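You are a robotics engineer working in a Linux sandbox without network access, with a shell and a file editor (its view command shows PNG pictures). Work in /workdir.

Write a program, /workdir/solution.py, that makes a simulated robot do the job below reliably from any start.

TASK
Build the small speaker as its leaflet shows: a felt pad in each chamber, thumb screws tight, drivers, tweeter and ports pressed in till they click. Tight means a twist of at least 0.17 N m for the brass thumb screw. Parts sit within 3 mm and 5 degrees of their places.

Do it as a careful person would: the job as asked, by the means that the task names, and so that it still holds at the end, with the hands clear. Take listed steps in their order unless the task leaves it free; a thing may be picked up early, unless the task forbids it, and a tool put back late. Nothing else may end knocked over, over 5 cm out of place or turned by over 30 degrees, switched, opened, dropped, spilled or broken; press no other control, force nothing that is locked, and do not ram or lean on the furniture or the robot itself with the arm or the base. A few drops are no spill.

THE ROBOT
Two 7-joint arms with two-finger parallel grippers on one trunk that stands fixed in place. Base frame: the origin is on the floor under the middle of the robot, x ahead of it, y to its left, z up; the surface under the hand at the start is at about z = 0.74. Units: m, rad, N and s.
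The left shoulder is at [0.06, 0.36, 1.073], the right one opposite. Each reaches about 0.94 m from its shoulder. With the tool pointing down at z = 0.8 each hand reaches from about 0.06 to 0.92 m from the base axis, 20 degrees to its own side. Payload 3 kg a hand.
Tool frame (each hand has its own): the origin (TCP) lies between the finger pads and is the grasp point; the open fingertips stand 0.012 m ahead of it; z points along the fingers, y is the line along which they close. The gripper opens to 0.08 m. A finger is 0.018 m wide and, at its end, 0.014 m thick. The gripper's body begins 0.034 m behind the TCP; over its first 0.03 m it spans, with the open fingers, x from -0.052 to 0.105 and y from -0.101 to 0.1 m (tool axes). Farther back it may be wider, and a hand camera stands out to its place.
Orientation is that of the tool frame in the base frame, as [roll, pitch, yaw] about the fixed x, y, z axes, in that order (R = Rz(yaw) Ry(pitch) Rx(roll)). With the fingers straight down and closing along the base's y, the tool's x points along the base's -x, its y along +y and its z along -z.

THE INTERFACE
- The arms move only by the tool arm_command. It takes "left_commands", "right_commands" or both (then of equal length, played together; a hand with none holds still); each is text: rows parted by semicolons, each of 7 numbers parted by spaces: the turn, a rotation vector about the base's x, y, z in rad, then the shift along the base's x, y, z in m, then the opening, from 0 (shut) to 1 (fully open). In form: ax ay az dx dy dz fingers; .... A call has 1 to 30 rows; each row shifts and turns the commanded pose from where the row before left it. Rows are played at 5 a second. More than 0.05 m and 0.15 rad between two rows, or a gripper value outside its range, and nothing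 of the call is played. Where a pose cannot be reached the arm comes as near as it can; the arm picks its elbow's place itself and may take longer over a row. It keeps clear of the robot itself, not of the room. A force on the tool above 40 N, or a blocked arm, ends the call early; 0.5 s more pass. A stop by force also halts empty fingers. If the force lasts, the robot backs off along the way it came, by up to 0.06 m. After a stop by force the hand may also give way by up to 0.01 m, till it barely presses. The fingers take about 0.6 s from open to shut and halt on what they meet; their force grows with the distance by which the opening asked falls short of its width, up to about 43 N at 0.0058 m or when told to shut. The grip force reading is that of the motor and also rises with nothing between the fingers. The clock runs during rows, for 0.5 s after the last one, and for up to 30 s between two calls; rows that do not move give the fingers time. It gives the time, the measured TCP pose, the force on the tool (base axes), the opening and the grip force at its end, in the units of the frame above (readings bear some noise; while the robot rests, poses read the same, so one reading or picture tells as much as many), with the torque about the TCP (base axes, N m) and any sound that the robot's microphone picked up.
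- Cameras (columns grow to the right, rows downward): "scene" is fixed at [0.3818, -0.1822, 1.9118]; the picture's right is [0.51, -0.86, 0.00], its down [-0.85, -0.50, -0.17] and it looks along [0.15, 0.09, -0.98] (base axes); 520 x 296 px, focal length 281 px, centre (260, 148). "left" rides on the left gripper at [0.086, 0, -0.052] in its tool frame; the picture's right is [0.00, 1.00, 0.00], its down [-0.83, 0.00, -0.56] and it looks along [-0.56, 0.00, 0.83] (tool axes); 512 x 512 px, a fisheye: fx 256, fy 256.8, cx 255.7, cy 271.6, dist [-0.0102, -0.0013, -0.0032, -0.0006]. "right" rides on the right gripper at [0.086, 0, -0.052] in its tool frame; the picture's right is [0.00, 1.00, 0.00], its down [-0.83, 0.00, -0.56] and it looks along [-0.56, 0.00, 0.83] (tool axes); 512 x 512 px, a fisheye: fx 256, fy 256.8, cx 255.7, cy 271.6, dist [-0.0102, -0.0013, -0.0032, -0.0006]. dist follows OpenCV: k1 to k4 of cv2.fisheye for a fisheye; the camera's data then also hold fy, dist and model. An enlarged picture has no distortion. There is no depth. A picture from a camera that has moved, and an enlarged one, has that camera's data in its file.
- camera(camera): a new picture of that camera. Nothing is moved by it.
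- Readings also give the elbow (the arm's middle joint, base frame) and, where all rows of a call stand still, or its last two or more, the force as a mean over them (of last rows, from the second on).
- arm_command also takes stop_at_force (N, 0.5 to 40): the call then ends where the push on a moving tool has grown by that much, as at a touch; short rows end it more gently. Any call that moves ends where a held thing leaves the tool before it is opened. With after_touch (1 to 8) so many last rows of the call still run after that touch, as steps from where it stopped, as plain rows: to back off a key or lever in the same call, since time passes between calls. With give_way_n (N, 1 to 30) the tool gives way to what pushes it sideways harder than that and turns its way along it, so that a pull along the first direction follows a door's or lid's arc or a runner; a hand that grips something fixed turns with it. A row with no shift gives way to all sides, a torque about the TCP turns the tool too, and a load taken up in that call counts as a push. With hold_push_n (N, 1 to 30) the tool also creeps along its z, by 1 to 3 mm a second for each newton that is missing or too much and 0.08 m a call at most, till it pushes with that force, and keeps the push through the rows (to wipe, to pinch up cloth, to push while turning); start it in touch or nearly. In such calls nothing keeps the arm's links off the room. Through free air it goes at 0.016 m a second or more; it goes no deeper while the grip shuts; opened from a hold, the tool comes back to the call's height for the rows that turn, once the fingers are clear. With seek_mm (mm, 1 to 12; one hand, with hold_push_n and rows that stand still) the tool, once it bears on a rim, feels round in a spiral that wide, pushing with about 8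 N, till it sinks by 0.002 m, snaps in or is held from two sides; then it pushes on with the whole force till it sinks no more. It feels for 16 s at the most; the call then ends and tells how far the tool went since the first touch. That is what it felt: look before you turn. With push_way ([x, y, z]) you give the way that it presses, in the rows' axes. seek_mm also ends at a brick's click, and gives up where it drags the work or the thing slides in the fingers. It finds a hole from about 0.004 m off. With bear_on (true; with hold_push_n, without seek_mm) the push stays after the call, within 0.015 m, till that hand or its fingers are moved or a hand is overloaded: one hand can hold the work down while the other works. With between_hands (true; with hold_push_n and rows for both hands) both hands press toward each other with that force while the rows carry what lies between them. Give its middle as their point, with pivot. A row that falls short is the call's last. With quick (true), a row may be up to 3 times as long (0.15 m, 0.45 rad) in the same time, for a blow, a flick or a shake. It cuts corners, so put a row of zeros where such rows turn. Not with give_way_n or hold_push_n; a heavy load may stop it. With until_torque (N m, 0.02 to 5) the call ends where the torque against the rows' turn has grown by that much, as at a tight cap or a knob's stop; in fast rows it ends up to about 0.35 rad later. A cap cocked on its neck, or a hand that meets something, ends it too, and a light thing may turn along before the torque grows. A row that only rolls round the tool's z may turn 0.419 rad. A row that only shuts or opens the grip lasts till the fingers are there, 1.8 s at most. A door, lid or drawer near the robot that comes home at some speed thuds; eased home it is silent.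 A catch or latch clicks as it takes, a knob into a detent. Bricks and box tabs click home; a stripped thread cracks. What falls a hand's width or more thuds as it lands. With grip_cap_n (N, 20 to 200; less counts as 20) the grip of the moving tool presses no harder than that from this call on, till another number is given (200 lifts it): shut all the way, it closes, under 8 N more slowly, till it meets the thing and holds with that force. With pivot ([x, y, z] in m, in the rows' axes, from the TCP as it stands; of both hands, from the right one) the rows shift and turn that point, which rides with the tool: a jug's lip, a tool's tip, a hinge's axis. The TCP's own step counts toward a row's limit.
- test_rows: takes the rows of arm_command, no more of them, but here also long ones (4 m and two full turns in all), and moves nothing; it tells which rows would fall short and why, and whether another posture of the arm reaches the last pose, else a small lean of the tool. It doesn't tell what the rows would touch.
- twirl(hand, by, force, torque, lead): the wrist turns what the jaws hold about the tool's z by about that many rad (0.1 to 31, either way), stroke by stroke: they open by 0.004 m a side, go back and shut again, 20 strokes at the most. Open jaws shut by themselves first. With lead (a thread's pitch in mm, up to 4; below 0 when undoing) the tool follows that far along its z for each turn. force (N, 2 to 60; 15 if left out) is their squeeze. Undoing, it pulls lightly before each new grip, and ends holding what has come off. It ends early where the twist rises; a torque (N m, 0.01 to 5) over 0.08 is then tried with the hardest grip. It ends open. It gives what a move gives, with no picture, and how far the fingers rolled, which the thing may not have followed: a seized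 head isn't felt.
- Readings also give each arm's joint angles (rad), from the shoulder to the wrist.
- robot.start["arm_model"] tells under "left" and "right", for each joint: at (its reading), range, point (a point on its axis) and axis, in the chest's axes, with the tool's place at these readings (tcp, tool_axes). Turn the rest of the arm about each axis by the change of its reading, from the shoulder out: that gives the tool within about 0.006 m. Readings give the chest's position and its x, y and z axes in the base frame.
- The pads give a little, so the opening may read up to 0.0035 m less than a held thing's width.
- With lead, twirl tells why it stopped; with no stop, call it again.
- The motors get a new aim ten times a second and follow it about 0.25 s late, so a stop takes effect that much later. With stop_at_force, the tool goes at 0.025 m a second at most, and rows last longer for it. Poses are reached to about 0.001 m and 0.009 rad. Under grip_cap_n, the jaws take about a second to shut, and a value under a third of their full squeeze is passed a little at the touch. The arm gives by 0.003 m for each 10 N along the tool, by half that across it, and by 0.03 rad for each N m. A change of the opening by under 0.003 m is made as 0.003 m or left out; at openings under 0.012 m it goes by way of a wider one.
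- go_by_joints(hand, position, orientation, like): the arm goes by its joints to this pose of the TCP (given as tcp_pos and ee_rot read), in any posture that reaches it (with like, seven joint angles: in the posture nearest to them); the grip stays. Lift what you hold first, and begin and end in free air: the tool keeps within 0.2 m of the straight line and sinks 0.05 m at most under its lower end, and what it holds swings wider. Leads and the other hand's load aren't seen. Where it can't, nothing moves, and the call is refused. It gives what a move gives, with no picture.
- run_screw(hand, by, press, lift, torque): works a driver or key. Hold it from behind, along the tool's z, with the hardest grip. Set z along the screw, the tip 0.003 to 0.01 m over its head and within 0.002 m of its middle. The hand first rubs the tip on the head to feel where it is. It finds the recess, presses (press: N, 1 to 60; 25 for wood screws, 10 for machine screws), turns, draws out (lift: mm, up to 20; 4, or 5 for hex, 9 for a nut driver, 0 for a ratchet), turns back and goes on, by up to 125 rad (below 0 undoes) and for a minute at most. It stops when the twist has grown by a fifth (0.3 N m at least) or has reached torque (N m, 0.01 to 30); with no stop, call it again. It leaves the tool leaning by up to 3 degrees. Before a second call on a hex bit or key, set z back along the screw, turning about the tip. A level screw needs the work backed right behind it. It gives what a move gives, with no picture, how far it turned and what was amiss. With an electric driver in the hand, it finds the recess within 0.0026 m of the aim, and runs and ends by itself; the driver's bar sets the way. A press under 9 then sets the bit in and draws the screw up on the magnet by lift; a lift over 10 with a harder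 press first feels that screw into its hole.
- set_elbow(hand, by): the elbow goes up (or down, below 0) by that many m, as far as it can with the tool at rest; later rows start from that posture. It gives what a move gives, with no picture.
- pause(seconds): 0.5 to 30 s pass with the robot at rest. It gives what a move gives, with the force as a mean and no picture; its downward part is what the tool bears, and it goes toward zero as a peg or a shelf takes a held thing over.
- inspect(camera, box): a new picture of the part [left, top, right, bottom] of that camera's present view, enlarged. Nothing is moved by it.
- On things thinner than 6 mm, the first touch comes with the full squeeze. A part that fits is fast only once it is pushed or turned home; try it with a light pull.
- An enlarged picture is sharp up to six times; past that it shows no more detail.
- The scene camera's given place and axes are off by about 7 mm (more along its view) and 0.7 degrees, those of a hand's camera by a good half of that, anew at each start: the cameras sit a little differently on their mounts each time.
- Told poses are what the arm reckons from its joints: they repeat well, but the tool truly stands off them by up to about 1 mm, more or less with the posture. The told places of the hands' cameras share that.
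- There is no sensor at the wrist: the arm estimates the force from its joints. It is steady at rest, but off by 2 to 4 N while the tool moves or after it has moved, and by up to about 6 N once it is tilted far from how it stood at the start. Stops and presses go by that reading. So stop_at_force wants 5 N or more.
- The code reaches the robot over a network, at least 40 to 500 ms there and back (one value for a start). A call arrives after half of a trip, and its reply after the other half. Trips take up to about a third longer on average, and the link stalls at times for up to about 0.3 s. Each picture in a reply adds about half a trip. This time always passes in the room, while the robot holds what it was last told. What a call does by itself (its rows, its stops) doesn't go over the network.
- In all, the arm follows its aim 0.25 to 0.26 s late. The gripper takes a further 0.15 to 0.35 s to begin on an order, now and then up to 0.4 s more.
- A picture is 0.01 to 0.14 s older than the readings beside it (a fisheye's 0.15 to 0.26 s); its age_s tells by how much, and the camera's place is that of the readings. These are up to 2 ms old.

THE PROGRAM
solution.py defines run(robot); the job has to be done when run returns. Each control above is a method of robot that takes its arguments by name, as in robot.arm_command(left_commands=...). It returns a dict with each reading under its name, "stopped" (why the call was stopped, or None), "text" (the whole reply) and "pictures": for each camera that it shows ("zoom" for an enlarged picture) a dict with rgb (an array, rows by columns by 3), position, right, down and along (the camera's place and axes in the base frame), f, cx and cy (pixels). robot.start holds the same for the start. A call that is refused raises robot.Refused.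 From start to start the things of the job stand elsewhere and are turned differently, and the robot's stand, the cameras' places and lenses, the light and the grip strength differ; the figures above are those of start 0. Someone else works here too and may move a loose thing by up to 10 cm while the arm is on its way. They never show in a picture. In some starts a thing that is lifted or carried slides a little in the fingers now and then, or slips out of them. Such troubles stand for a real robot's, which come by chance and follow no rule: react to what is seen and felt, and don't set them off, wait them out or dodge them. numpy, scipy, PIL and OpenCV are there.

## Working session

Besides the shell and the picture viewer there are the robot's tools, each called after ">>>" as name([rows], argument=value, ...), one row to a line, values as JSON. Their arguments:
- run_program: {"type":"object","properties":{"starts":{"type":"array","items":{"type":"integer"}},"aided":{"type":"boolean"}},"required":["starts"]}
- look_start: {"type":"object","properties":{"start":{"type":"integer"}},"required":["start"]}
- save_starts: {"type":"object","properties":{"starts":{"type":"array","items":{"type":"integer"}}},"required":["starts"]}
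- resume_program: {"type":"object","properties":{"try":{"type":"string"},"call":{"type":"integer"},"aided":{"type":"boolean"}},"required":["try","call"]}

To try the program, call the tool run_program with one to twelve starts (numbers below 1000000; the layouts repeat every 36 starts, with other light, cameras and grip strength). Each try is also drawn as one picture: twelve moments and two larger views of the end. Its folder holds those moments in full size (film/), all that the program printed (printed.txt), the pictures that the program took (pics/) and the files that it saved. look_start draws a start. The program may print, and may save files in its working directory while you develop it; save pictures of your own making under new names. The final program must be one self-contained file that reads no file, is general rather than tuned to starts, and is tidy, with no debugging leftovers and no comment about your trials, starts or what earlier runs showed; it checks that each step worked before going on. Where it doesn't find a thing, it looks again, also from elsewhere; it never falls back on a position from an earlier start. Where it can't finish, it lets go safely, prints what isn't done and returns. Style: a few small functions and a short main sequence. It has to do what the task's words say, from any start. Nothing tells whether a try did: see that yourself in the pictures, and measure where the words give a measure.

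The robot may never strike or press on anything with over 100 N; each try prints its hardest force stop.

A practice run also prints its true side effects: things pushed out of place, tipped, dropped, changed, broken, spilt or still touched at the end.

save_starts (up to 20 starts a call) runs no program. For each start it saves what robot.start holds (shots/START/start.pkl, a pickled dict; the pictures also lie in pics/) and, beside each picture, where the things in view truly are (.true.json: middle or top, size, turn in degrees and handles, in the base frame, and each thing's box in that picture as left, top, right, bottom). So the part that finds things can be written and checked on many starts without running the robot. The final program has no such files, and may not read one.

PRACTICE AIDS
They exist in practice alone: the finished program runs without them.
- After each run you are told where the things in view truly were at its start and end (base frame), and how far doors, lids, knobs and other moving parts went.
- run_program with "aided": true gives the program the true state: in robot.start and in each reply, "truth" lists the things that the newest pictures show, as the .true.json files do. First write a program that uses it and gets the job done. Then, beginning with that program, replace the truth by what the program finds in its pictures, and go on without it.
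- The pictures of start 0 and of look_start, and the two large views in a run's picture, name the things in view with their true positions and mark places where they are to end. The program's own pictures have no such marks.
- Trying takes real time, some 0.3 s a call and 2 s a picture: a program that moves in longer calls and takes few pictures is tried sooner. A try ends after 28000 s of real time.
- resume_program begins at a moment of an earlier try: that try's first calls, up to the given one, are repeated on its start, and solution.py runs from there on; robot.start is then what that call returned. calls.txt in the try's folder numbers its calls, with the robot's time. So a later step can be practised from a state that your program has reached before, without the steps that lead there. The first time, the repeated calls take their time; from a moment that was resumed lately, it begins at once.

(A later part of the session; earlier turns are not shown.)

```bash
cd /workdir && cat src/f_bench.py src/g_move.py src/h_look.py
```

```text
# ---------------------------------------------------------------- the bench

CELL = 0.002
MAP = grid(level(0.65, 0, TABLE), (0.55, 0.74), CELL)


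def cells(points):
    return np.clip(((points[..., :2] - MAP[0, 0, :2]) / CELL).round(), 0, np.array(MAP.shape[1::-1]) - 1).astype(np.int32)


def under(relief, points):
    return relief[tuple(np.moveaxis(cells(points), -1, 0)[::-1])]


def lift(relief, points):
    """By how much the points would have to rise to clear the relief."""
    return (under(relief, points) - points[..., 2]).max(-1)


def widened(relief, margin):
    return cv2.dilate(relief, np.ones((2 * round(margin / CELL) + 1,) * 2))


def easel(T):
    """The boxes that enclose a leaflet which leans back from its foot at T."""
    depths = np.r_[0:0.06:0.01, 0.06:0.13:0.02, 0.2]
    return [box for a, b in zip(depths, depths[1:]) for box in tiles(T, (-0.212, -b, 0), (0.212, -a, min(2.05 * b, 0.28)))]


class Bench:
    """What is known about the table and the things on it."""

    def __init__(self, arms):
        self.arms, self.views = arms, []
        self.cabinet, self.closed = None, False  # closed tells that the baffle is on
        self.low, self.high = np.array([0.25, -0.55]), np.array([1.0, 0.5])  # the part of the table in use
        self.clutter = np.zeros(MAP.shape[:2], bool)
        self.blocks = []  # (top frame, half size) of low blocks that things may lie on
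        self.tall = []  # boxes round the leaflets
        self.leads = {}  # for each kind, poses where loose parts were seen
        self.fitted = []  # (kind, seat)
        self.in_vain = []  # (name, place) where a hand did not get the part that seemed to lie there

    def other(self, arm):
        return self.arms[arm is self.arms[0]]

    def bodies(self):
        """All known things as convex clouds; small loose parts count as clutter."""
        bodies = list(self.tall)
        for T, (x, y) in self.blocks:
            bodies += tiles(T, (-x, -y, TABLE - T[2, 3]), (x, y, 0))
        for kind in (BRACE, BAFFLE):
            for T in self.leads.get(kind, []):
                bodies += tiles(T, kind.low, kind.high)
        return bodies + self.speaker()

    def speaker(self):
        if self.cabinet is None:
            return []
        bodies = tiles(self.cabinet, CABINET.low, (0.16, 0.07, 0 if self.closed else FLOOR - RIM))
        for side in (1, -1):
            bodies += tiles(self.cabinet, (-0.16, 0.0613 * side - 0.0087, -0.1), (0.16, 0.0613 * side + 0.0087, 0))
            bodies += tiles(self.cabinet, (0.1513 * side - 0.0087, -0.07, -0.1), (0.1513 * side + 0.0087, 0.07, 0))
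        return bodies + self.parts()

    def parts(self):
        """The fitted parts that are in sight."""
        return [at(self.cabinet @ seat, kind.points).clip([-9, -9, RIM if self.closed else FLOOR], 9)
                for kind, seat in self.fitted if (seat[2, 3] > 0) == self.closed and kind is not BAFFLE]

    def relief(self, margin):
        """The height of all that stands on the table, widened by the margin."""
        relief = np.full(self.clutter.shape, TABLE, np.float32)
        for body in sorted(self.bodies(), key=lambda body: body[:, 2].max()):
            cv2.fillConvexPoly(relief, cv2.convexHull(cells(body)), body[:, 2].max())
        relief[self.clutter & (relief < TABLE + 0.001)] = TABLE + 0.04
        relief[MAP[..., 1] < self.low[1]] = 2
        return widened(relief, margin)

    def masked(self, views, ground=TABLE, height=0.0):
        """The views without the leaflets, the fitted parts and all else that stands higher than this over the ground."""
        bodies = [body.clip([-9, -9, ground], 9) for body in self.bodies() if body[:, 2].max() > ground + height + 0.004]
        return [view.without(*bodies, *self.tall, *self.parts()) for view in views]

    def see_clutter(self, views):
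        """Marks what does not look like bare table in any view that shows it."""
        seen, bare = np.zeros((2,) + self.clutter.shape, bool)
        for view in self.masked(views):
            signs, clear = view.signs(MAP + UP * 0.008, blur=30)
            shown = (clear > 0) & (unit(view.eye - MAP)[..., 2] > 0.6)
            seen, bare = seen | shown, bare | shown & (np.max(list(signs.values()), 0) < 0)
        odd = cv2.morphologyEx((seen & ~bare).astype(np.uint8), cv2.MORPH_OPEN, np.ones((3, 3)))
        self.clutter = np.where(seen, odd > 0, self.clutter)

    def see_edges(self):
        """Finds the table's near edge, and its right edge, where a wall stands."""
        x, y = MAP[0, :, 0], MAP[:, 0, 1]
        off_x = self.clutter[(y > -0.45) & (y < 0.4)].mean(0) > 0.6
        off_y = self.clutter[:, (x > 0.4) & (x < 0.85)].mean(1) > 0.6
        self.low = np.array([x[off_x & (x < 0.4)].max(initial=0.2), y[off_y & (y < -0.45)].max(initial=-0.66)])

    def grounds(self, spot, reach):
        """The level places within reach of the spot that a part may lie on, as (frame, half size)."""
        low, high = np.maximum(spot[:2] - reach, self.low + 0.01), np.minimum(spot[:2] + reach, self.high)
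        tops = self.blocks + [(T, BAFFLE.high[:2]) for T in self.leads.get(BAFFLE, [])]
        if self.cabinet is not None:
            tops += [(shifted(self.cabinet, UP * z), CABINET.high[:2]) for z in ((0,) if self.closed else (0, -0.015))]
        table = [(level(*(low + high) / 2, TABLE), (high - low) / 2)] if (high - low > 0.02).all() else []
        return table + [(T, half) for T, half in tops if (np.abs(at(inv(T), spot)[:2]) < np.add(half, reach)).all()]

    def search(self, kind, views, spot, reach):
        """The loose parts of this kind near the spot, as (merit, pose), best first."""
        found = []
        for plane, half in self.grounds(spot, reach):
            ground = plane[2, 3]
            shown = self.masked(views, ground, 0.4 * kind.length)
            for merit, T in find(kind, shown, plane, half)[:6]:
                askew, better = kind.fit(best_views(shown, at(T, kind.middle)), T, FREE, ground=ground)
                found.append((better - 0.12, askew) if better > merit + 0.12 else (merit, T))
        return distinct(kind, [(merit - self.doubt(kind, T, spot), T) for merit, T in found])

    def doubt(self, kind, T, expected):
        """How much speaks against a loose part lying at T."""
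        point, sunk = at(T, kind.middle), max(TABLE - 0.004 - at(T, kind.points)[:, 2].min(), 0)
        in_vain = sum(name == kind.name and dist(point, place) < 0.015 for name, place in self.in_vain)
        outside = (point[:2] < self.low + 0.008).any() or (point[:2] > self.high).any()
        unlikely = point[2] > RIM - 0.02 or (kind is not FELT and point[1] > self.high[1] - 0.11)
        return 0.12 * in_vain + 0.1 * unlikely - 0.06 * (dist(point, expected) < 0.012) + 30 * sunk + outside

    def free_spots(self):
        """Places on the table with room for a hand all round, that both arms reach."""
        room = cv2.distanceTransform((self.relief(0) < TABLE + 0.001).astype(np.uint8), cv2.DIST_L2, 3) * CELL
        spots = grid(level(0.54, 0, TABLE), (0.12, 0.32), 0.02).reshape(-1, 3)
        merit = np.minimum(under(room, spots), 0.12) - lift(self.relief(0.1), spots[:, None]) - 0.1 * np.abs(spots[:, 1])
        return spots[np.argsort(-merit)]


# ---------------------------------------------------------------- choosing poses and getting there

def options(bench, arm, poses, shapes, costs, slack=0.0, margin=0.003):
    """Yields (cost, index, pose) for the poses that the arm can take, cheapest first.

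    shapes gives the points that must stay clear for each pose; to that end it may be raised by up to slack."""
    tight, roomy, ranked = bench.relief(margin), bench.relief(margin + 0.01), []
    for i, (T, shape, cost) in enumerate(zip(poses, shapes, costs)):
        lean, stretch = angle(T[:3, 2], -UP), arm.chain.stretch(T)
        if lean < 1.1 and stretch < 0.718 and dist(at(T, -UP * 0.1), bench.other(arm).home[:3, 3]) > 0.42:
            points = at(T, shape)
            rise = max(lift(tight, points) + 0.0015, 0)
            cost += 2 * lean + 20 * max(stretch - 0.635, 0) + 0.5 * abs(T[1, 3] - arm.home[1, 3]) + 30 * rise
            cost += 0.6 * (lift(roomy, points) > rise + 0.002) + 0.15 * T[0, 0]
            ranked += [(cost, i, shifted(T, UP * rise))] if rise <= slack else []
    return (option for option in sorted(ranked, key=lambda option: option[:2]) if reaches(arm, option[2], tight))


def limbs_clear(arm, q, relief, room=0.085):
    """Whether the elbow and the forearm keep well clear in this posture."""
    return lift(relief, arm.chain.limbs(q)[:, None] + room * np.r_[np.eye(3), -np.eye(3)]).max() < 0


def reaches(arm, T, relief):
    q, easy = arm.chain.posture(T)
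    return easy and limbs_clear(arm, q, relief)


def cheapest(choices, what):
    """choices pairs each arm with its options. Returns the arm, the index and the pose of the best."""
    firsts = [(cost, arm, i, T) for arm, ranked in choices for cost, i, T in islice(ranked, 1)]
    if not firsts:
        raise Mishap(f'no hand gets to {what}')
    return min(firsts, key=lambda first: first[0])[1:]


def route(bench, arm, goal):
    """Corners of the way to the goal. It avoids tall things; with a load, also the speaker and the table's edge."""
    ends, tall = (arm.aim[:2, 3], goal[:2, 3]), bench.relief(0.12)
    if bench.cabinet is None or dist(*ends) < 0.05:
        return np.array(ends)
    ring = at(bench.cabinet, [(x, y, 0) for x in (-0.21, -0.1, 0, 0.1, 0.21) for y in (-0.12, 0, 0.12) if y or abs(x) > 0.2])
    small = arm.load is not None and arm.load is not BAFFLE

    def cost(corners):
        way = np.vstack([np.linspace(a, b, int(dist(a, b) / 0.01) + 2) for a, b in zip(corners, corners[1:])])
        inside = (np.abs(at(inv(bench.cabinet), np.insert(way, 2, 0, axis=1))[:, :2]) < (0.19, 0.1)).all(1)
        far = np.abs(np.linalg.norm(way - arm.chain.points[0, :2], axis=1) - 0.53) > 0.23
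        return (1 + 20 * (far | (under(tall, way) > 0.92)) + 5 * small * (inside | (way[:, 0] < bench.low[0] + 0.09))).sum()

    return min((np.array([ends[0], *via, ends[1]]) for n in range(3) for via in product(ring[:, :2], repeat=n)), key=cost)


def change_posture(bench, arm, goal):
    """Goes by the joints to the usual posture at the goal, with the hand raised till the whole swing is clear."""
    bare, roomy, shape, q = bench.relief(0), bench.relief(0.015), arm.shape(), arm.q
    for up in np.arange(0, 0.28, 0.03):
        start = shifted(arm.aim, UP * up)
        q, (usual, easy) = arm.chain.track(q, start), arm.chain.posture(shifted(goal, UP * up))
        if easy and all(limbs_clear(arm, step, bare, 0.07) and lift(roomy, at(arm.chain.forward(step)[0], shape)) < -0.01
                        for step in np.linspace(q, usual, 16)[1:]):
            arm.follow([start])
            return arm.go_by_joints(usual)
    raise Mishap(f'the {arm.side} arm has no room to turn')


def glide(bench, arm, poses):
    """Follows the poses. If the arm would drift into a bad posture, it is put into its usual one where that helps most."""
    relief = bench.relief(0)

    def drift(q, ahead):
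        postures = islice(accumulate(ahead, arm.chain.track, initial=q), 1, None)
        return list(takewhile(lambda q: arm.chain.sound(q) and limbs_clear(arm, q, relief), postures))

    while len(poses) > 2 and len(postures := drift(arm.q, poses)) < len(poses):
        ways = []
        for n, q in enumerate((postures or [arm.q])[:len(poses) - 2], 1):
            usual, easy = arm.chain.posture(poses[n])
            crowded = dist(poses[n][:3, 3], bench.other(arm).p) < 0.25
            ways += [(-n - len(drift(usual, poses[n:])), crowded, dist(usual, q), n)] * int(easy)
        if not ways:
            break
        n = min(ways)[-1]
        arm.move(*poses[:n])
        change_posture(bench, arm, poses[n])
        poses = poses[n:]
    arm.move(*poses)


def travel(bench, arm, goal, alone=True):
    """Takes the hand to the goal over all that is in the way; a load is carried low."""
    if alone:
        park(bench, bench.other(arm))
    corners = route(bench, arm, goal)
    lengths = np.r_[0, np.cumsum(np.linalg.norm(np.diff(corners, axis=0), axis=1) + 1e-6)]
    orientation, turn = arm.chain.turning(arm.q, arm.aim, goal)
    shares = np.linspace(0, 1, int(max(lengths[-1] / 0.028, turn / 0.13)) + 2)
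    poses = [frame([*(np.interp(s * lengths[-1], lengths, c) for c in corners.T), 0], orientation(s)) for s in shares]
    relief, shape = np.clip(bench.relief(0.025), TABLE + (0.045 if arm.load else 0.11), 1.02), arm.shape()
    heights = np.array([lift(relief, at(T, shape)) + 0.015 for T in poses])
    heights = np.max([heights, np.r_[heights[1:], 0], np.r_[0, heights[:-1]]], 0)
    heights = np.maximum(heights, arm.aim[2, 3] + (goal[2, 3] - arm.aim[2, 3]) * (shares ** 4 if arm.load else shares))
    heights = np.minimum(np.maximum.accumulate(heights), np.maximum.accumulate(heights[::-1])[::-1])
    off_wall = [max(bench.low[1] + 0.015 - at(T, shape)[:, 1].min(), 0) for T in poses]
    poses = [shifted(T, (0, y, z)) for T, y, z in zip(poses, off_wall, heights)]
    glide(bench, arm, [poses[0], *poses, poses[-1], goal])


def park(bench, arm):
    """Takes the hand out of the other's way; by the joints, if the straight way fails."""
    if dist(arm.p, arm.home[:3, 3]) > 0.02:
        try:
            travel(bench, arm, arm.home, alone=False)
        except Mishap:
            change_posture(bench, arm, arm.home)


# ---------------------------------------------------------------- finding things

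def look_from(bench, eye, yaw=PI, arms=None):
    """A view from as near the given place as a hand camera gets."""
    steps = (0, 0.04, -0.04, 0.08, -0.08, 0.12, -0.12, 0.17, -0.17, 0.22, -0.22, 0.28, -0.28, -0.35)
    poses = [tool(eye + (x, y, z - 0.052), yaw) @ frame(-X * 0.086) for x, y, z in product(steps, steps, (0, 0.05))]
    costs = [30 * dist(at(T, (0.086, 0, -0.052)), eye) for T in poses]
    arm, _, T = cheapest([(arm, options(bench, arm, poses, [arm.shape()] * len(poses), costs, margin=0.03))
                          for arm in arms or bench.arms], 'a place to look from')
    travel(bench, arm, T)
    return arm, arm.look()


def look_round(bench, spot):
    """Three views of the spot from different sides."""
    eye = np.r_[spot[:2], max(spot[2] + 0.2, 0.99)]
    arm, first = look_from(bench, eye - (0.1, 0, 0))
    return [first] + [look_from(bench, eye + (0.01, y, 0), arms=[arm])[1] for y in (0.07, -0.07)]


def survey(bench):
    """Views of the whole table; each survey takes them from other places."""
    shift = np.random.default_rng(len(bench.views)).uniform(-0.04, 0.04, 3) * bool(bench.views)
    views = []
    for arm, (a, b) in zip(bench.arms, ((0.36, 0.1), (-0.36, -0.1))):
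        for x, y in ((0.34, a), (0.64, a), (0.64, b), (0.34, b)):
            views.append(look_from(bench, shift + (x, y, 1.1), arms=[arm])[1])
        points = grid(level(0.55, 0, TABLE), (0.2, 0.42), 0.01)
        arm.camera.wood = np.median(np.vstack([v.sample(v.tint, points)[v.sample(v.clear, points) > 0.99] for v in views[-4:]]), 0)
    bench.views = bench.views[-8:] + views
    return views


def calibrate(bench, arm):
    """Finds the cabinet and, from three sides of it, how the camera sits on its mount."""
    middle, outward = bench.cabinet[:3, 3], heading(bench.cabinet[:3, 3] - arm.chain.points[0])
    views = [look_from(bench, at(tool(middle + UP * 0.13, outward + yaw), (0.07, 0, -0.052)), outward + yaw, [arm])[1]
             for yaw in (3.6, 1.8, 0.1)]
    guess = next(CABINET.guesses(views, level(*middle[:2], TABLE), 0.14), bench.cabinet)

    def place(x, sunk):
        arm.camera.mount = x[3:] + [0, 0, sunk, 0, 0, 0]
        for view in views:
            view.settle()
        return guess @ level(x[0], x[1], 0, x[2])

    spread = [0.02, 0.02, 0.05, 0.004, 0.004, 0.008, 0.004, 0.004, 0.004]
    x, share, sunk = max(((*fit_edges(views, CABINET.edges, lambda x: place(x, sunk), spread, 0.006), sunk)
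                          for sunk in (-0.012, -0.006, 0, 0.006)), key=lambda fit: fit[1])
    bench.cabinet = place(x, sunk)
    if share < CABINET.good:
        raise Mishap('the cabinet was not made out')


def best_found(kind, found, n=1):
    if len(found) < n or found[n - 1][0] < kind.good:
        raise Mishap(f'the {kind.name} was not found')
    return [T for _, T in found[:n]]


def learn_bench(bench):
    """Looks the table over and finds the big things on it."""
    bench.cabinet, bench.blocks, bench.tall, bench.leads = None, [], [], {}
    views, table, half = survey(bench), level(0.63, 0, TABLE), (0.38, 0.5)
    bench.cabinet = next(CABINET.guesses(views, table, half))
    for arm in bench.arms[::-1]:
        calibrate(bench, arm)
    for view in views:
        view.settle()
    for y in (0, 0.7):  # this kit's leaflet and its neighbour's
        leaflet, = best_found(LEAFLET, find(LEAFLET, bench.masked(views), level(0.86, y, TABLE), (0.12, 0.25)))
        bench.tall += easel(level(*leaflet[:2, 3], TABLE, heading(leaflet[:3, 0])))
    bench.high[1] = leaflet[1, 3] - 0.17
    baffle, = best_found(BAFFLE, find(BAFFLE, bench.masked(views), shifted(table, UP * 0.022), half))
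    bench.leads[BAFFLE] = [baffle]
    bench.blocks.append((shifted(baffle, -UP * 0.012), (0.048, 0.055)))
    a, b = best_found(BRACE, find(BRACE, bench.masked(views), table, half), 2)
    bench.leads[BRACE] = [a, b]
    bench.blocks.append((level(*(a[:2, 3] + b[:2, 3]) / 2, TABLE + 0.027, heading(a[:3, 0])), (0.065, 0.05)))
    bench.blocks += [(T, HOLDER.high[:2]) for merit, T in find(HOLDER, bench.masked(views), table, half)[:1] if merit > HOLDER.good]
    bench.see_clutter(views)
    bench.see_edges()


def locate(bench, kind):
    """The pose of a loose part of this kind: where one was last seen, or else anywhere on the table."""
    for doubt in (0, 0, 0.1, 0.2):
        if not bench.leads.get(kind):
            views = survey(bench) if kind in bench.leads else bench.views[-8:]
            found = bench.search(kind, views, np.array([0.6, 0, TABLE]), 0.7)
            bench.leads[kind] = [T for merit, T in found[:5] if merit > kind.good - doubt - 0.1]
        while bench.leads[kind]:
            spot = at(bench.leads[kind].pop(0), kind.middle)
            views = look_round(bench, spot)
            for merit, T in bench.search(kind, views, spot, 0.13):
                middle = at(T, kind.middle)
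                if merit > kind.good - doubt and all(dist(middle, at(known, kind.middle)) > 0.015 for known in bench.leads[kind]):
                    bench.see_clutter([view.without(at(T, 1.25 * (kind.points - kind.middle) + kind.middle)) for view in views])
                    bench.clutter[np.linalg.norm(MAP[..., :2] - middle[:2], axis=2) < min(kind.size, 0.04) + 0.006] = False
                    return T
    raise Missing(f'no loose {kind.name} was found')


def sight(bench, arm):
    """Finds the speaker afresh from where the hand is. If it cannot, it looks from higher up and returns False."""
    kind, old = BAFFLE if bench.closed else CABINET, level(*bench.cabinet[:2, 3], RIM, heading(bench.cabinet[:3, 0]))
    T, merit = kind.fit([arm.look().without(*bench.parts())], old, FLAT)
    if merit > 0.55:
        bench.cabinet = T
        return True
    views = [look_from(bench, old[:3, 3] + UP * 0.24, heading(arm.T[:3, 0]), [arm])[1]]
    guesses = [old, *CABINET.guesses(views, level(*old[:2, 3], TABLE), 0.14)]
    T, merit = max((kind.fit(views, guess, FLAT) for guess in guesses), key=lambda fit: fit[1])
    if merit > 0.55:
        bench.cabinet = T @ level(0, 0, 0, PI * (T[:3, 0] @ old[:3, 0] < 0))
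    return False
```

```bash
cd /workdir && cat src/i_carry.py src/j_steps.py
```

```text
# ---------------------------------------------------------------- fetching a part

def picks(bench, arm, T, grips, slack):
    """Yields (cost, grip) for the grips that the arm can take on the part at T, if need be a little higher."""
    grips = grips + [g._replace(jaws=g.width + 0.009, cost=g.cost + 1) for g in grips if g.width]
    poses, shapes, costs = [T @ g.G for g in grips], [whole_hand(g.jaws) for g in grips], [g.cost for g in grips]
    for cost, i, pose in options(bench, arm, poses, shapes, costs, slack):
        yield cost, grips[i]._replace(G=inv(T) @ pose)


def rough_grips(kind, T):
    """Grips on a small part from all sides, good only for moving it. Skew ones and those that barely reach it cost more."""
    leans = [0 * X] + [rot(UP * way)[0] * np.radians(lean) for way in compass(12) for lean in (12, 20, 27, 34, 42, 52)]
    grips = []
    for lean, yaw, (z, width), short in product(leans, compass(24), kind.holds, (0, 0.5, 1)):
        R = T[:3, :3].T @ rot(lean) @ tool(0, yaw)[:3, :3]
        G = backed(frame(UP * z - R[:, 2] * [1, 1, 0] * short * (0.4 * width - 0.003), R), 0.003)
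        x, y, z = at(inv(G), kind.points).T
        jaws = round(2 * np.abs(y[(np.abs(x) < 0.018) & (z < 0.015)]).max(initial=0) + 0.009, 3)
        if z.min() > -0.031 and 0.01 < jaws <= 0.08:
            grips.append(Grip(G, 0, jaws, False, 4 * abs(R[2, 1]) + 1.5 * short))
    return grips


def depth(kind, seat):
    """How far below the rim the seated part ends."""
    return kind.length - seat[2, 3]


def placings(bench, arm, kind, held, jaws, seats):
    """Yields (cost, seat, turned seat) for the ways in which the arm can put a part that it holds so."""
    ways = [(seat, seat @ level(0, 0, 0, turn)) for seat in seats for turn in kind.turns]
    poses = [bench.cabinet @ turned_seat @ inv(held) for _, turned_seat in ways]
    costs = [3 * dist(at(T, X * 0.086)[:2], bench.cabinet[:2, 3]) for T in poses]
    slack = max(0.006, depth(kind, seats[0]) - 0.012)
    for cost, i, _ in options(bench, arm, poses, [whole_hand(round(jaws, 3))] * len(poses), costs, slack):
        yield cost, *ways[i]


def apart(first, second):
    """Whether two hands can have these grips at once."""
    a, b = ([at(grip.G, piece) for width in (grip.width, grip.jaws) for piece in hand(width)[:6]]
            + [at(grip.G, np.vstack(hand(0)[6:]))] for grip in (first, second))
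    gap = lambda p, q: cKDTree(np.vstack(p)).query(np.vstack(q), distance_upper_bound=0.02)[0].min()
    return gap(a[-1:], b) > 0.009 and gap(a, b[-1:]) > 0.009 and gap(a, b) > 0.003


def meeting(bench, giver, first, second):
    """A pose of the part, over a free place, at which the other hand can take it over; or None."""
    taker, relief = bench.other(giver), bench.relief(0.02)
    across = unit(first.G[:3, 2] - second.G[:3, 2])
    down = unit(np.cross(np.cross(across, first.G[:3, 2] + second.G[:3, 2] - 0.05 * first.G[:3, 0]), across))
    side = Y * np.sign(taker.home[1, 3])
    R = np.c_[side, -UP, np.cross(side, -UP)] @ np.array([across, down, np.cross(across, down)])
    shape = np.vstack([at(grip.G, whole_hand(grip.jaws)) for grip in (first, second)])
    poses = []
    for spot, yaw, pitch in product(bench.free_spots()[:90:9], (0, 0.5, -0.5), (0, -0.4)):
        P = frame(spot, rot(UP * yaw) @ rot(Y * pitch) @ R)
        poses.append((abs(yaw) + abs(pitch) + abs(spot[1]), shifted(P, UP * (lift(np.maximum(relief, TABLE + 0.04), at(P, shape)) + 0.025))))
    for _, P in sorted(poses, key=lambda pose: 0.05 * pose[0] + pose[1][2, 3]):
        if P[2, 3] < 1.1 and all(reaches(arm, backed(P @ grip.G, back), relief)
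                                 for arm, grip in ((giver, first), (taker, second)) for back in (0, 0.06)):
            return P
    return None


def plan(bench, kind, T, seats):
    """Which arm takes the part with which grip, and the second grip and the meeting if it is handed over."""
    def best(grips, n, slack=0.005):
        found = [(cost, arm, grip) for arm in bench.arms for cost, grip in islice(picks(bench, arm, T, grips, slack), n)]
        return sorted(found, key=lambda pick: pick[0])

    def seating(arm, grip):
        return next(placings(bench, arm, kind, inv(grip.G), grip.width + 0.01, seats), [np.inf])[0]

    finals = [grip for grip in kind.grips if grip.final]
    cost, arm, grip = min([(cost + seating(arm, grip), arm, grip) for cost, arm, grip in best(finals, 5)]
                          + [(np.inf, None, None)], key=lambda way: way[0])
    if cost < np.inf:
        return arm, grip, None
    others = best([grip for grip in kind.grips if not grip.final], 6)
    for _, arm, grip in others if kind is not FELT else []:
        seconds = (g for g in sorted(finals, key=lambda g: g.G[2, 2]) if angle(g.G[:3, 2], grip.G[:3, 2]) > 1.2 and apart(grip, g))
        for second in islice(seconds, 3):
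            if seating(bench.other(arm), second) < np.inf and (P := meeting(bench, arm, grip, second)) is not None:
                return arm, grip, (second, P)
    for _, arm, grip in best(kind.grips, 1) or best(rough_grips(kind, T), 1, 0.01):
        return arm, grip._replace(final=False), None
    bench.leads[kind].append(T)
    raise Mishap(f'no hand gets to the {kind.name}')


def pick(bench, arm, kind, T, grip):
    """Takes the part at T, after a last look that it is still there."""
    arm.jaws, arm.let_go_at = grip.jaws, T
    bench.in_vain.append((kind.name, at(T, kind.middle)))
    travel(bench, arm, backed(T @ grip.G, 0.05))
    view = arm.zoom(kind, T)
    bottom = at(T, kind.points)[:, 2].min()
    seen, merit = kind.fit(bench.masked([view], bottom, 0.8 * kind.length), T, FLAT)
    if merit < kind.good - 0.2 or dist(at(seen, kind.middle), at(T, kind.middle)) > 0.012:
        raise Mishap(f'the {kind.name} is no longer there')
    goal = seen @ grip.G
    arm.move(backed(goal, 0.025))
    arm.feel(goal)
    if dist(arm.p, goal[:3, 3]) > 0.004:
        raise Mishap(f'the hand met something on its way to the {kind.name}')
    arm.grasp(kind, seen, grip)
    bench.in_vain.pop()
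    arm.move(shifted(arm.aim, 0.03 * (seen[:3, 2] if seen[2, 2] > 0.75 else UP)))


def hand_over(bench, giver, second, P):
    """Passes the load to the other hand, which it returns."""
    taker, kind = bench.other(giver), giver.load
    travel(bench, giver, P @ inv(giver.held))
    giver.check_load()
    P = giver.T @ giver.held
    taker.jaws, goal = second.jaws, P @ second.G
    travel(bench, taker, backed(goal, 0.06), alone=False)
    taker.move(backed(goal, 0.02))
    taker.feel(goal)
    giver.play(STILL[:1], giver.aim)
    taker.grasp(kind, P, second)
    giver.release(0.01)
    giver.let_go_at = None
    giver.move(shifted(backed(giver.aim, 0.05), 0.03 * goal[:3, 2]))
    giver.move(backed(giver.aim, 0.04))
    park(bench, giver)
    return taker


def lay_down(bench, arm):
    """Puts the load down on a free place, tilted as nearly as can be the way it is best picked up."""
    shape, kind, poses, costs = arm.shape(), arm.load, [], []
    for (k, spot), yaw, lean in product(enumerate(bench.free_spots()[:60:6]), compass(8), np.radians(range(-20, 51, 10))):
        T = tool(spot, yaw, lean)
        poses.append(shifted(T, UP * (TABLE - at(T @ arm.held, kind.points)[:, 2].min())))
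        costs.append(0.15 * k + 5 * abs(angle((T @ arm.held)[:3, 2], UP) - kind.tilts[0]))
    costs += np.random.default_rng(int(1e5 * arm.p[2])).random(len(poses))
    _, _, T = cheapest([(arm, options(bench, arm, poses, [shape] * len(poses), costs, 0.03, 0.015))], 'a free place')
    travel(bench, arm, shifted(T, UP * 0.02))
    arm.feel(shifted(T, -UP * 0.003), force=6)
    arm.release(0.01)


def fetch(bench, kind, seats):
    """Returns an arm that holds a part of this kind ready for one of the seats. An awkward one is first laid down elsewhere."""
    for _ in range(4):
        T = locate(bench, kind)
        arm, grip, passing = plan(bench, kind, T, seats)
        pick(bench, arm, kind, T, grip)
        if passing:
            return hand_over(bench, arm, *passing)
        if grip.final:
            return arm
        lay_down(bench, arm)
        bench.leads[kind].insert(0, arm.let_go_at)
        arm.let_go_at = None
    raise Mishap(f'no good grip on the {kind.name} was found')


# ---------------------------------------------------------------- fitting a part

def insert(bench, arm, seats):
    """Sets the load into the handiest of the seats and lets go."""
    kind = arm.load
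    _, _, seat = next(placings(bench, arm, kind, arm.held, arm.loose, seats), (0, 0, None))
    if seat is None:
        raise Mishap(f'no hand gets to a seat for the {kind.name}')
    entry = depth(kind, seat) + 0.004
    seated = lambda up: shifted(bench.cabinet @ seat @ inv(arm.held), UP * up)
    for _ in range(4):
        aside = (UP * 0.07 - unit(seated(0)[:3, 0] * [1, 1, 0]) * 0.08) * (kind is BAFFLE)  # so as to see past it
        travel(bench, arm, shifted(seated(entry + 0.015), aside))
        if not sight(bench, arm):
            continue
        if kind is BAFFLE:
            arm.move(seated(entry + 0.015))
        if not arm.check_load():
            raise Mishap(f'the {kind.name} has shifted in the fingers')
        rise = max(lift(bench.relief(0.003), at(seated(0), whole_hand(round(arm.loose, 3)))), 0)
        arm.move(seated(max(entry, rise)))
        end = rise + (0.004 if kind is FELT else -0.003)  # the jaws must open above the braces to let felt go
        arm.feel(seated(end))
        proud = lambda: arm.p[2] - seated(rise)[2, 3] > max(0.005, 0.2 * entry)
        if proud() and kind is not FELT:
            arm.play(STILL, hold_push_n=8, seek_mm=4, push_way=[0, 0, -1])
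            if proud():
                arm.feel(shifted(arm.aim, UP * (seated(end)[2, 3] - arm.p[2])))
        if not proud():
            return arm.release()
    raise Mishap(f'the {kind.name} does not go into its seat')


def hover(bench, kind, seat, jaws, point):
    """Brings a hand over the point of the seated part and checks that the part is there.

    Returns the arm and its pose with the fingertips at that point."""
    for _ in range(3):
        poses = [tool(at(bench.cabinet @ seat, point) + UP * 0.012, yaw) for yaw in compass(24)]
        costs = lambda arm: [3 * dist(at(T, X * 0.086)[:2], bench.cabinet[:2, 3]) + dist(T, arm.T) for T in poses]
        arm, i, _ = cheapest([(arm, options(bench, arm, poses, [whole_hand(jaws)] * 24, costs(arm), 0.004))
                              for arm in bench.arms], f'the seat of the {kind.name}')
        arm.jaws = 0.07
        travel(bench, arm, shifted(poses[i], UP * 0.05))
        if kind is BAFFLE or sight(bench, arm):
            break
    T = bench.cabinet @ seat
    free = FLAT * [0.01 if kind is BRACE else 1, 1, 1, 1, 1, 1]
    seen, merit = kind.fit([arm.zoom(kind, T).without(*bench.parts())], T, free, about=T, ground=RIM)
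    if merit < 0.3 or dist(seen[:3, 3], T[:3, 3]) > (0.012 if kind is BAFFLE else 0.004):
        raise Mishap(f'the {kind.name} is not in its seat')
    arm.jaws = jaws
    goal = frame(at(seen, point) + UP * 0.012, poses[i][:3, :3])
    arm.move(shifted(goal, UP * 0.02), shifted(goal, UP * 0.02))
    return arm, goal


def press(bench, kind, seat):
    """Presses on the part's rim with the fingertips till it is home; those that click have to."""
    jaws = {DRIVER: 0.05, TWEETER: 0.028}.get(kind, 0.0)
    arm, goal = hover(bench, kind, seat, jaws, X * 0.033 * (kind is BAFFLE))
    arm.feel(shifted(goal, -UP * 0.008), force=6)
    if not -0.003 < arm.p[2] - goal[2, 3] < 0.008:
        raise Mishap(f'the {kind.name} is not in its seat')
    for force in (12, 22, 30) if isinstance(kind, Round) else (10,):
        arm.play(STILL * 5, hold_push_n=force)
        if 'snap' in arm.text:
            return
    if abs(arm.p[2] - goal[2, 3]) > 0.003:
        raise Mishap(f'the {kind.name} does not go home')


def tighten(bench, kind, seat):
    """Turns the screw in till the twist on it is well over the 0.17 N m that count as tight."""
    arm, goal = hover(bench, kind, seat, 0.034, -UP * 0.01)
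    arm.feel(goal)
    for _ in range(5):
        arm.call('twirl', hand=arm.side, by=31, force=60, torque=0.22, lead=0.8)
        if 'torque asked for' in arm.text:
            return
    raise Mishap(f'the {kind.name} does not tighten')


def check_chamber(bench, kind, seat):
    """Looks that a felt pad lies on the chamber's floor."""
    floor = shifted(bench.cabinet @ seat, -UP * kind.length)
    _, view = look_from(bench, np.r_[floor[:2, 3], 0.98])
    found = find(kind, bench.masked([view], FLOOR), floor, 0.035)
    if not any(merit > 0.35 and T[2, 2] > 0.9 and abs(at(inv(floor), at(T, kind.middle))[0]) < 0.035 for merit, T in found):
        raise Mishap(f'the {kind.name} is not in its chamber')


# ---------------------------------------------------------------- the job

LEAFLET_STEPS = [  # the part, its seats in the cabinet's frame, and what finishes and checks it there
    (BRACE, [level(x, 0, -0.015, PI / 2) for x in (0.0385, -0.0385)], press),
    (FELT, [level(x, 0, -0.071) for x in (0.085, 0, -0.085)], check_chamber),
    (BAFFLE, [frame()], press),
    (SCREW, [level(x, y, 0.019) for x, y in SCREW_SEATS], tighten),
    (DRIVER, [level(x, 0, 0.01) for x in (0.074, -0.074)], press),
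    (TWEETER, [level(0, 0, 0.01)], press),
    (PORT, [level(x, 0, 0.008) for x in (0.1275, -0.1275)], press)]


def free_hands(bench):
    """Lays down what is held and takes the hands up."""
    for arm in sorted(bench.arms, key=lambda arm: arm.load is not None):
        try:
            if arm.load:
                lay_down(bench, arm)
        except Mishap:
            if arm.load:
                arm.feel(shifted(arm.aim, UP * (TABLE - arm.p[2])), force=6)
                arm.release()
        if arm.p[2] < 1:
            arm.follow([backed(arm.aim, 0.05)])


def install(bench, kind, seats, finish):
    """Fills the seats with parts of this kind; what goes wrong is tried again."""
    seats = list(seats)
    for _ in range(len(seats) + 12):
        for arm in bench.arms:
            arm.let_go_at = None
        try:
            insert(bench, fetch(bench, kind, seats), seats)
        except Mishap as why:
            print(f'Trying again, as {why}.')
            free_hands(bench)
        for T in [arm.let_go_at for arm in bench.arms if arm.let_go_at is not None][:1]:
            i = int(np.argmin([dist(at(bench.cabinet, seat[:3, 3])[:2], T[:2, 3]) for seat in seats]))
            if dist(at(bench.cabinet, seats[i][:3, 3])[:2], T[:2, 3]) < 0.05 and finished(bench, kind, seats[i], finish):
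                bench.fitted.append((kind, seats.pop(i)))
            else:
                bench.leads[kind].insert(0, T)
        if not seats:
            return
    raise Missing(f'a {kind.name} could not be fitted')


def finished(bench, kind, seat, finish):
    try:
        finish(bench, kind, seat)
        bench.closed |= kind is BAFFLE
        return True
    except Mishap as why:
        print(f'Trying again, as {why}.')
        free_hands(bench)
        return False


def retry(step, *arguments):
    for _ in range(3):
        try:
            return step(*arguments)
        except Mishap as why:
            failure = why
    raise Missing(failure)


def run(robot):
    bench = Bench([Arm(robot, 'left'), Arm(robot, 'right')])
    try:
        retry(learn_bench, bench)
        for kind, seats, finish in LEAFLET_STEPS:
            install(bench, kind, seats, finish)
        print('The speaker is built.')
    except (Missing, Mishap) as why:
        left = [f'{len(seats) - sum(k is kind for k, _ in bench.fitted)} x {kind.name}' for kind, seats, _ in LEAFLET_STEPS]
        print(f'Not finished, as {why}. Still to fit: {", ".join(item for item in left if item[0] != "0")}.')
        free_hands(bench)
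    for arm in bench.arms:
        with suppress(Mishap):
            park(bench, arm)
```

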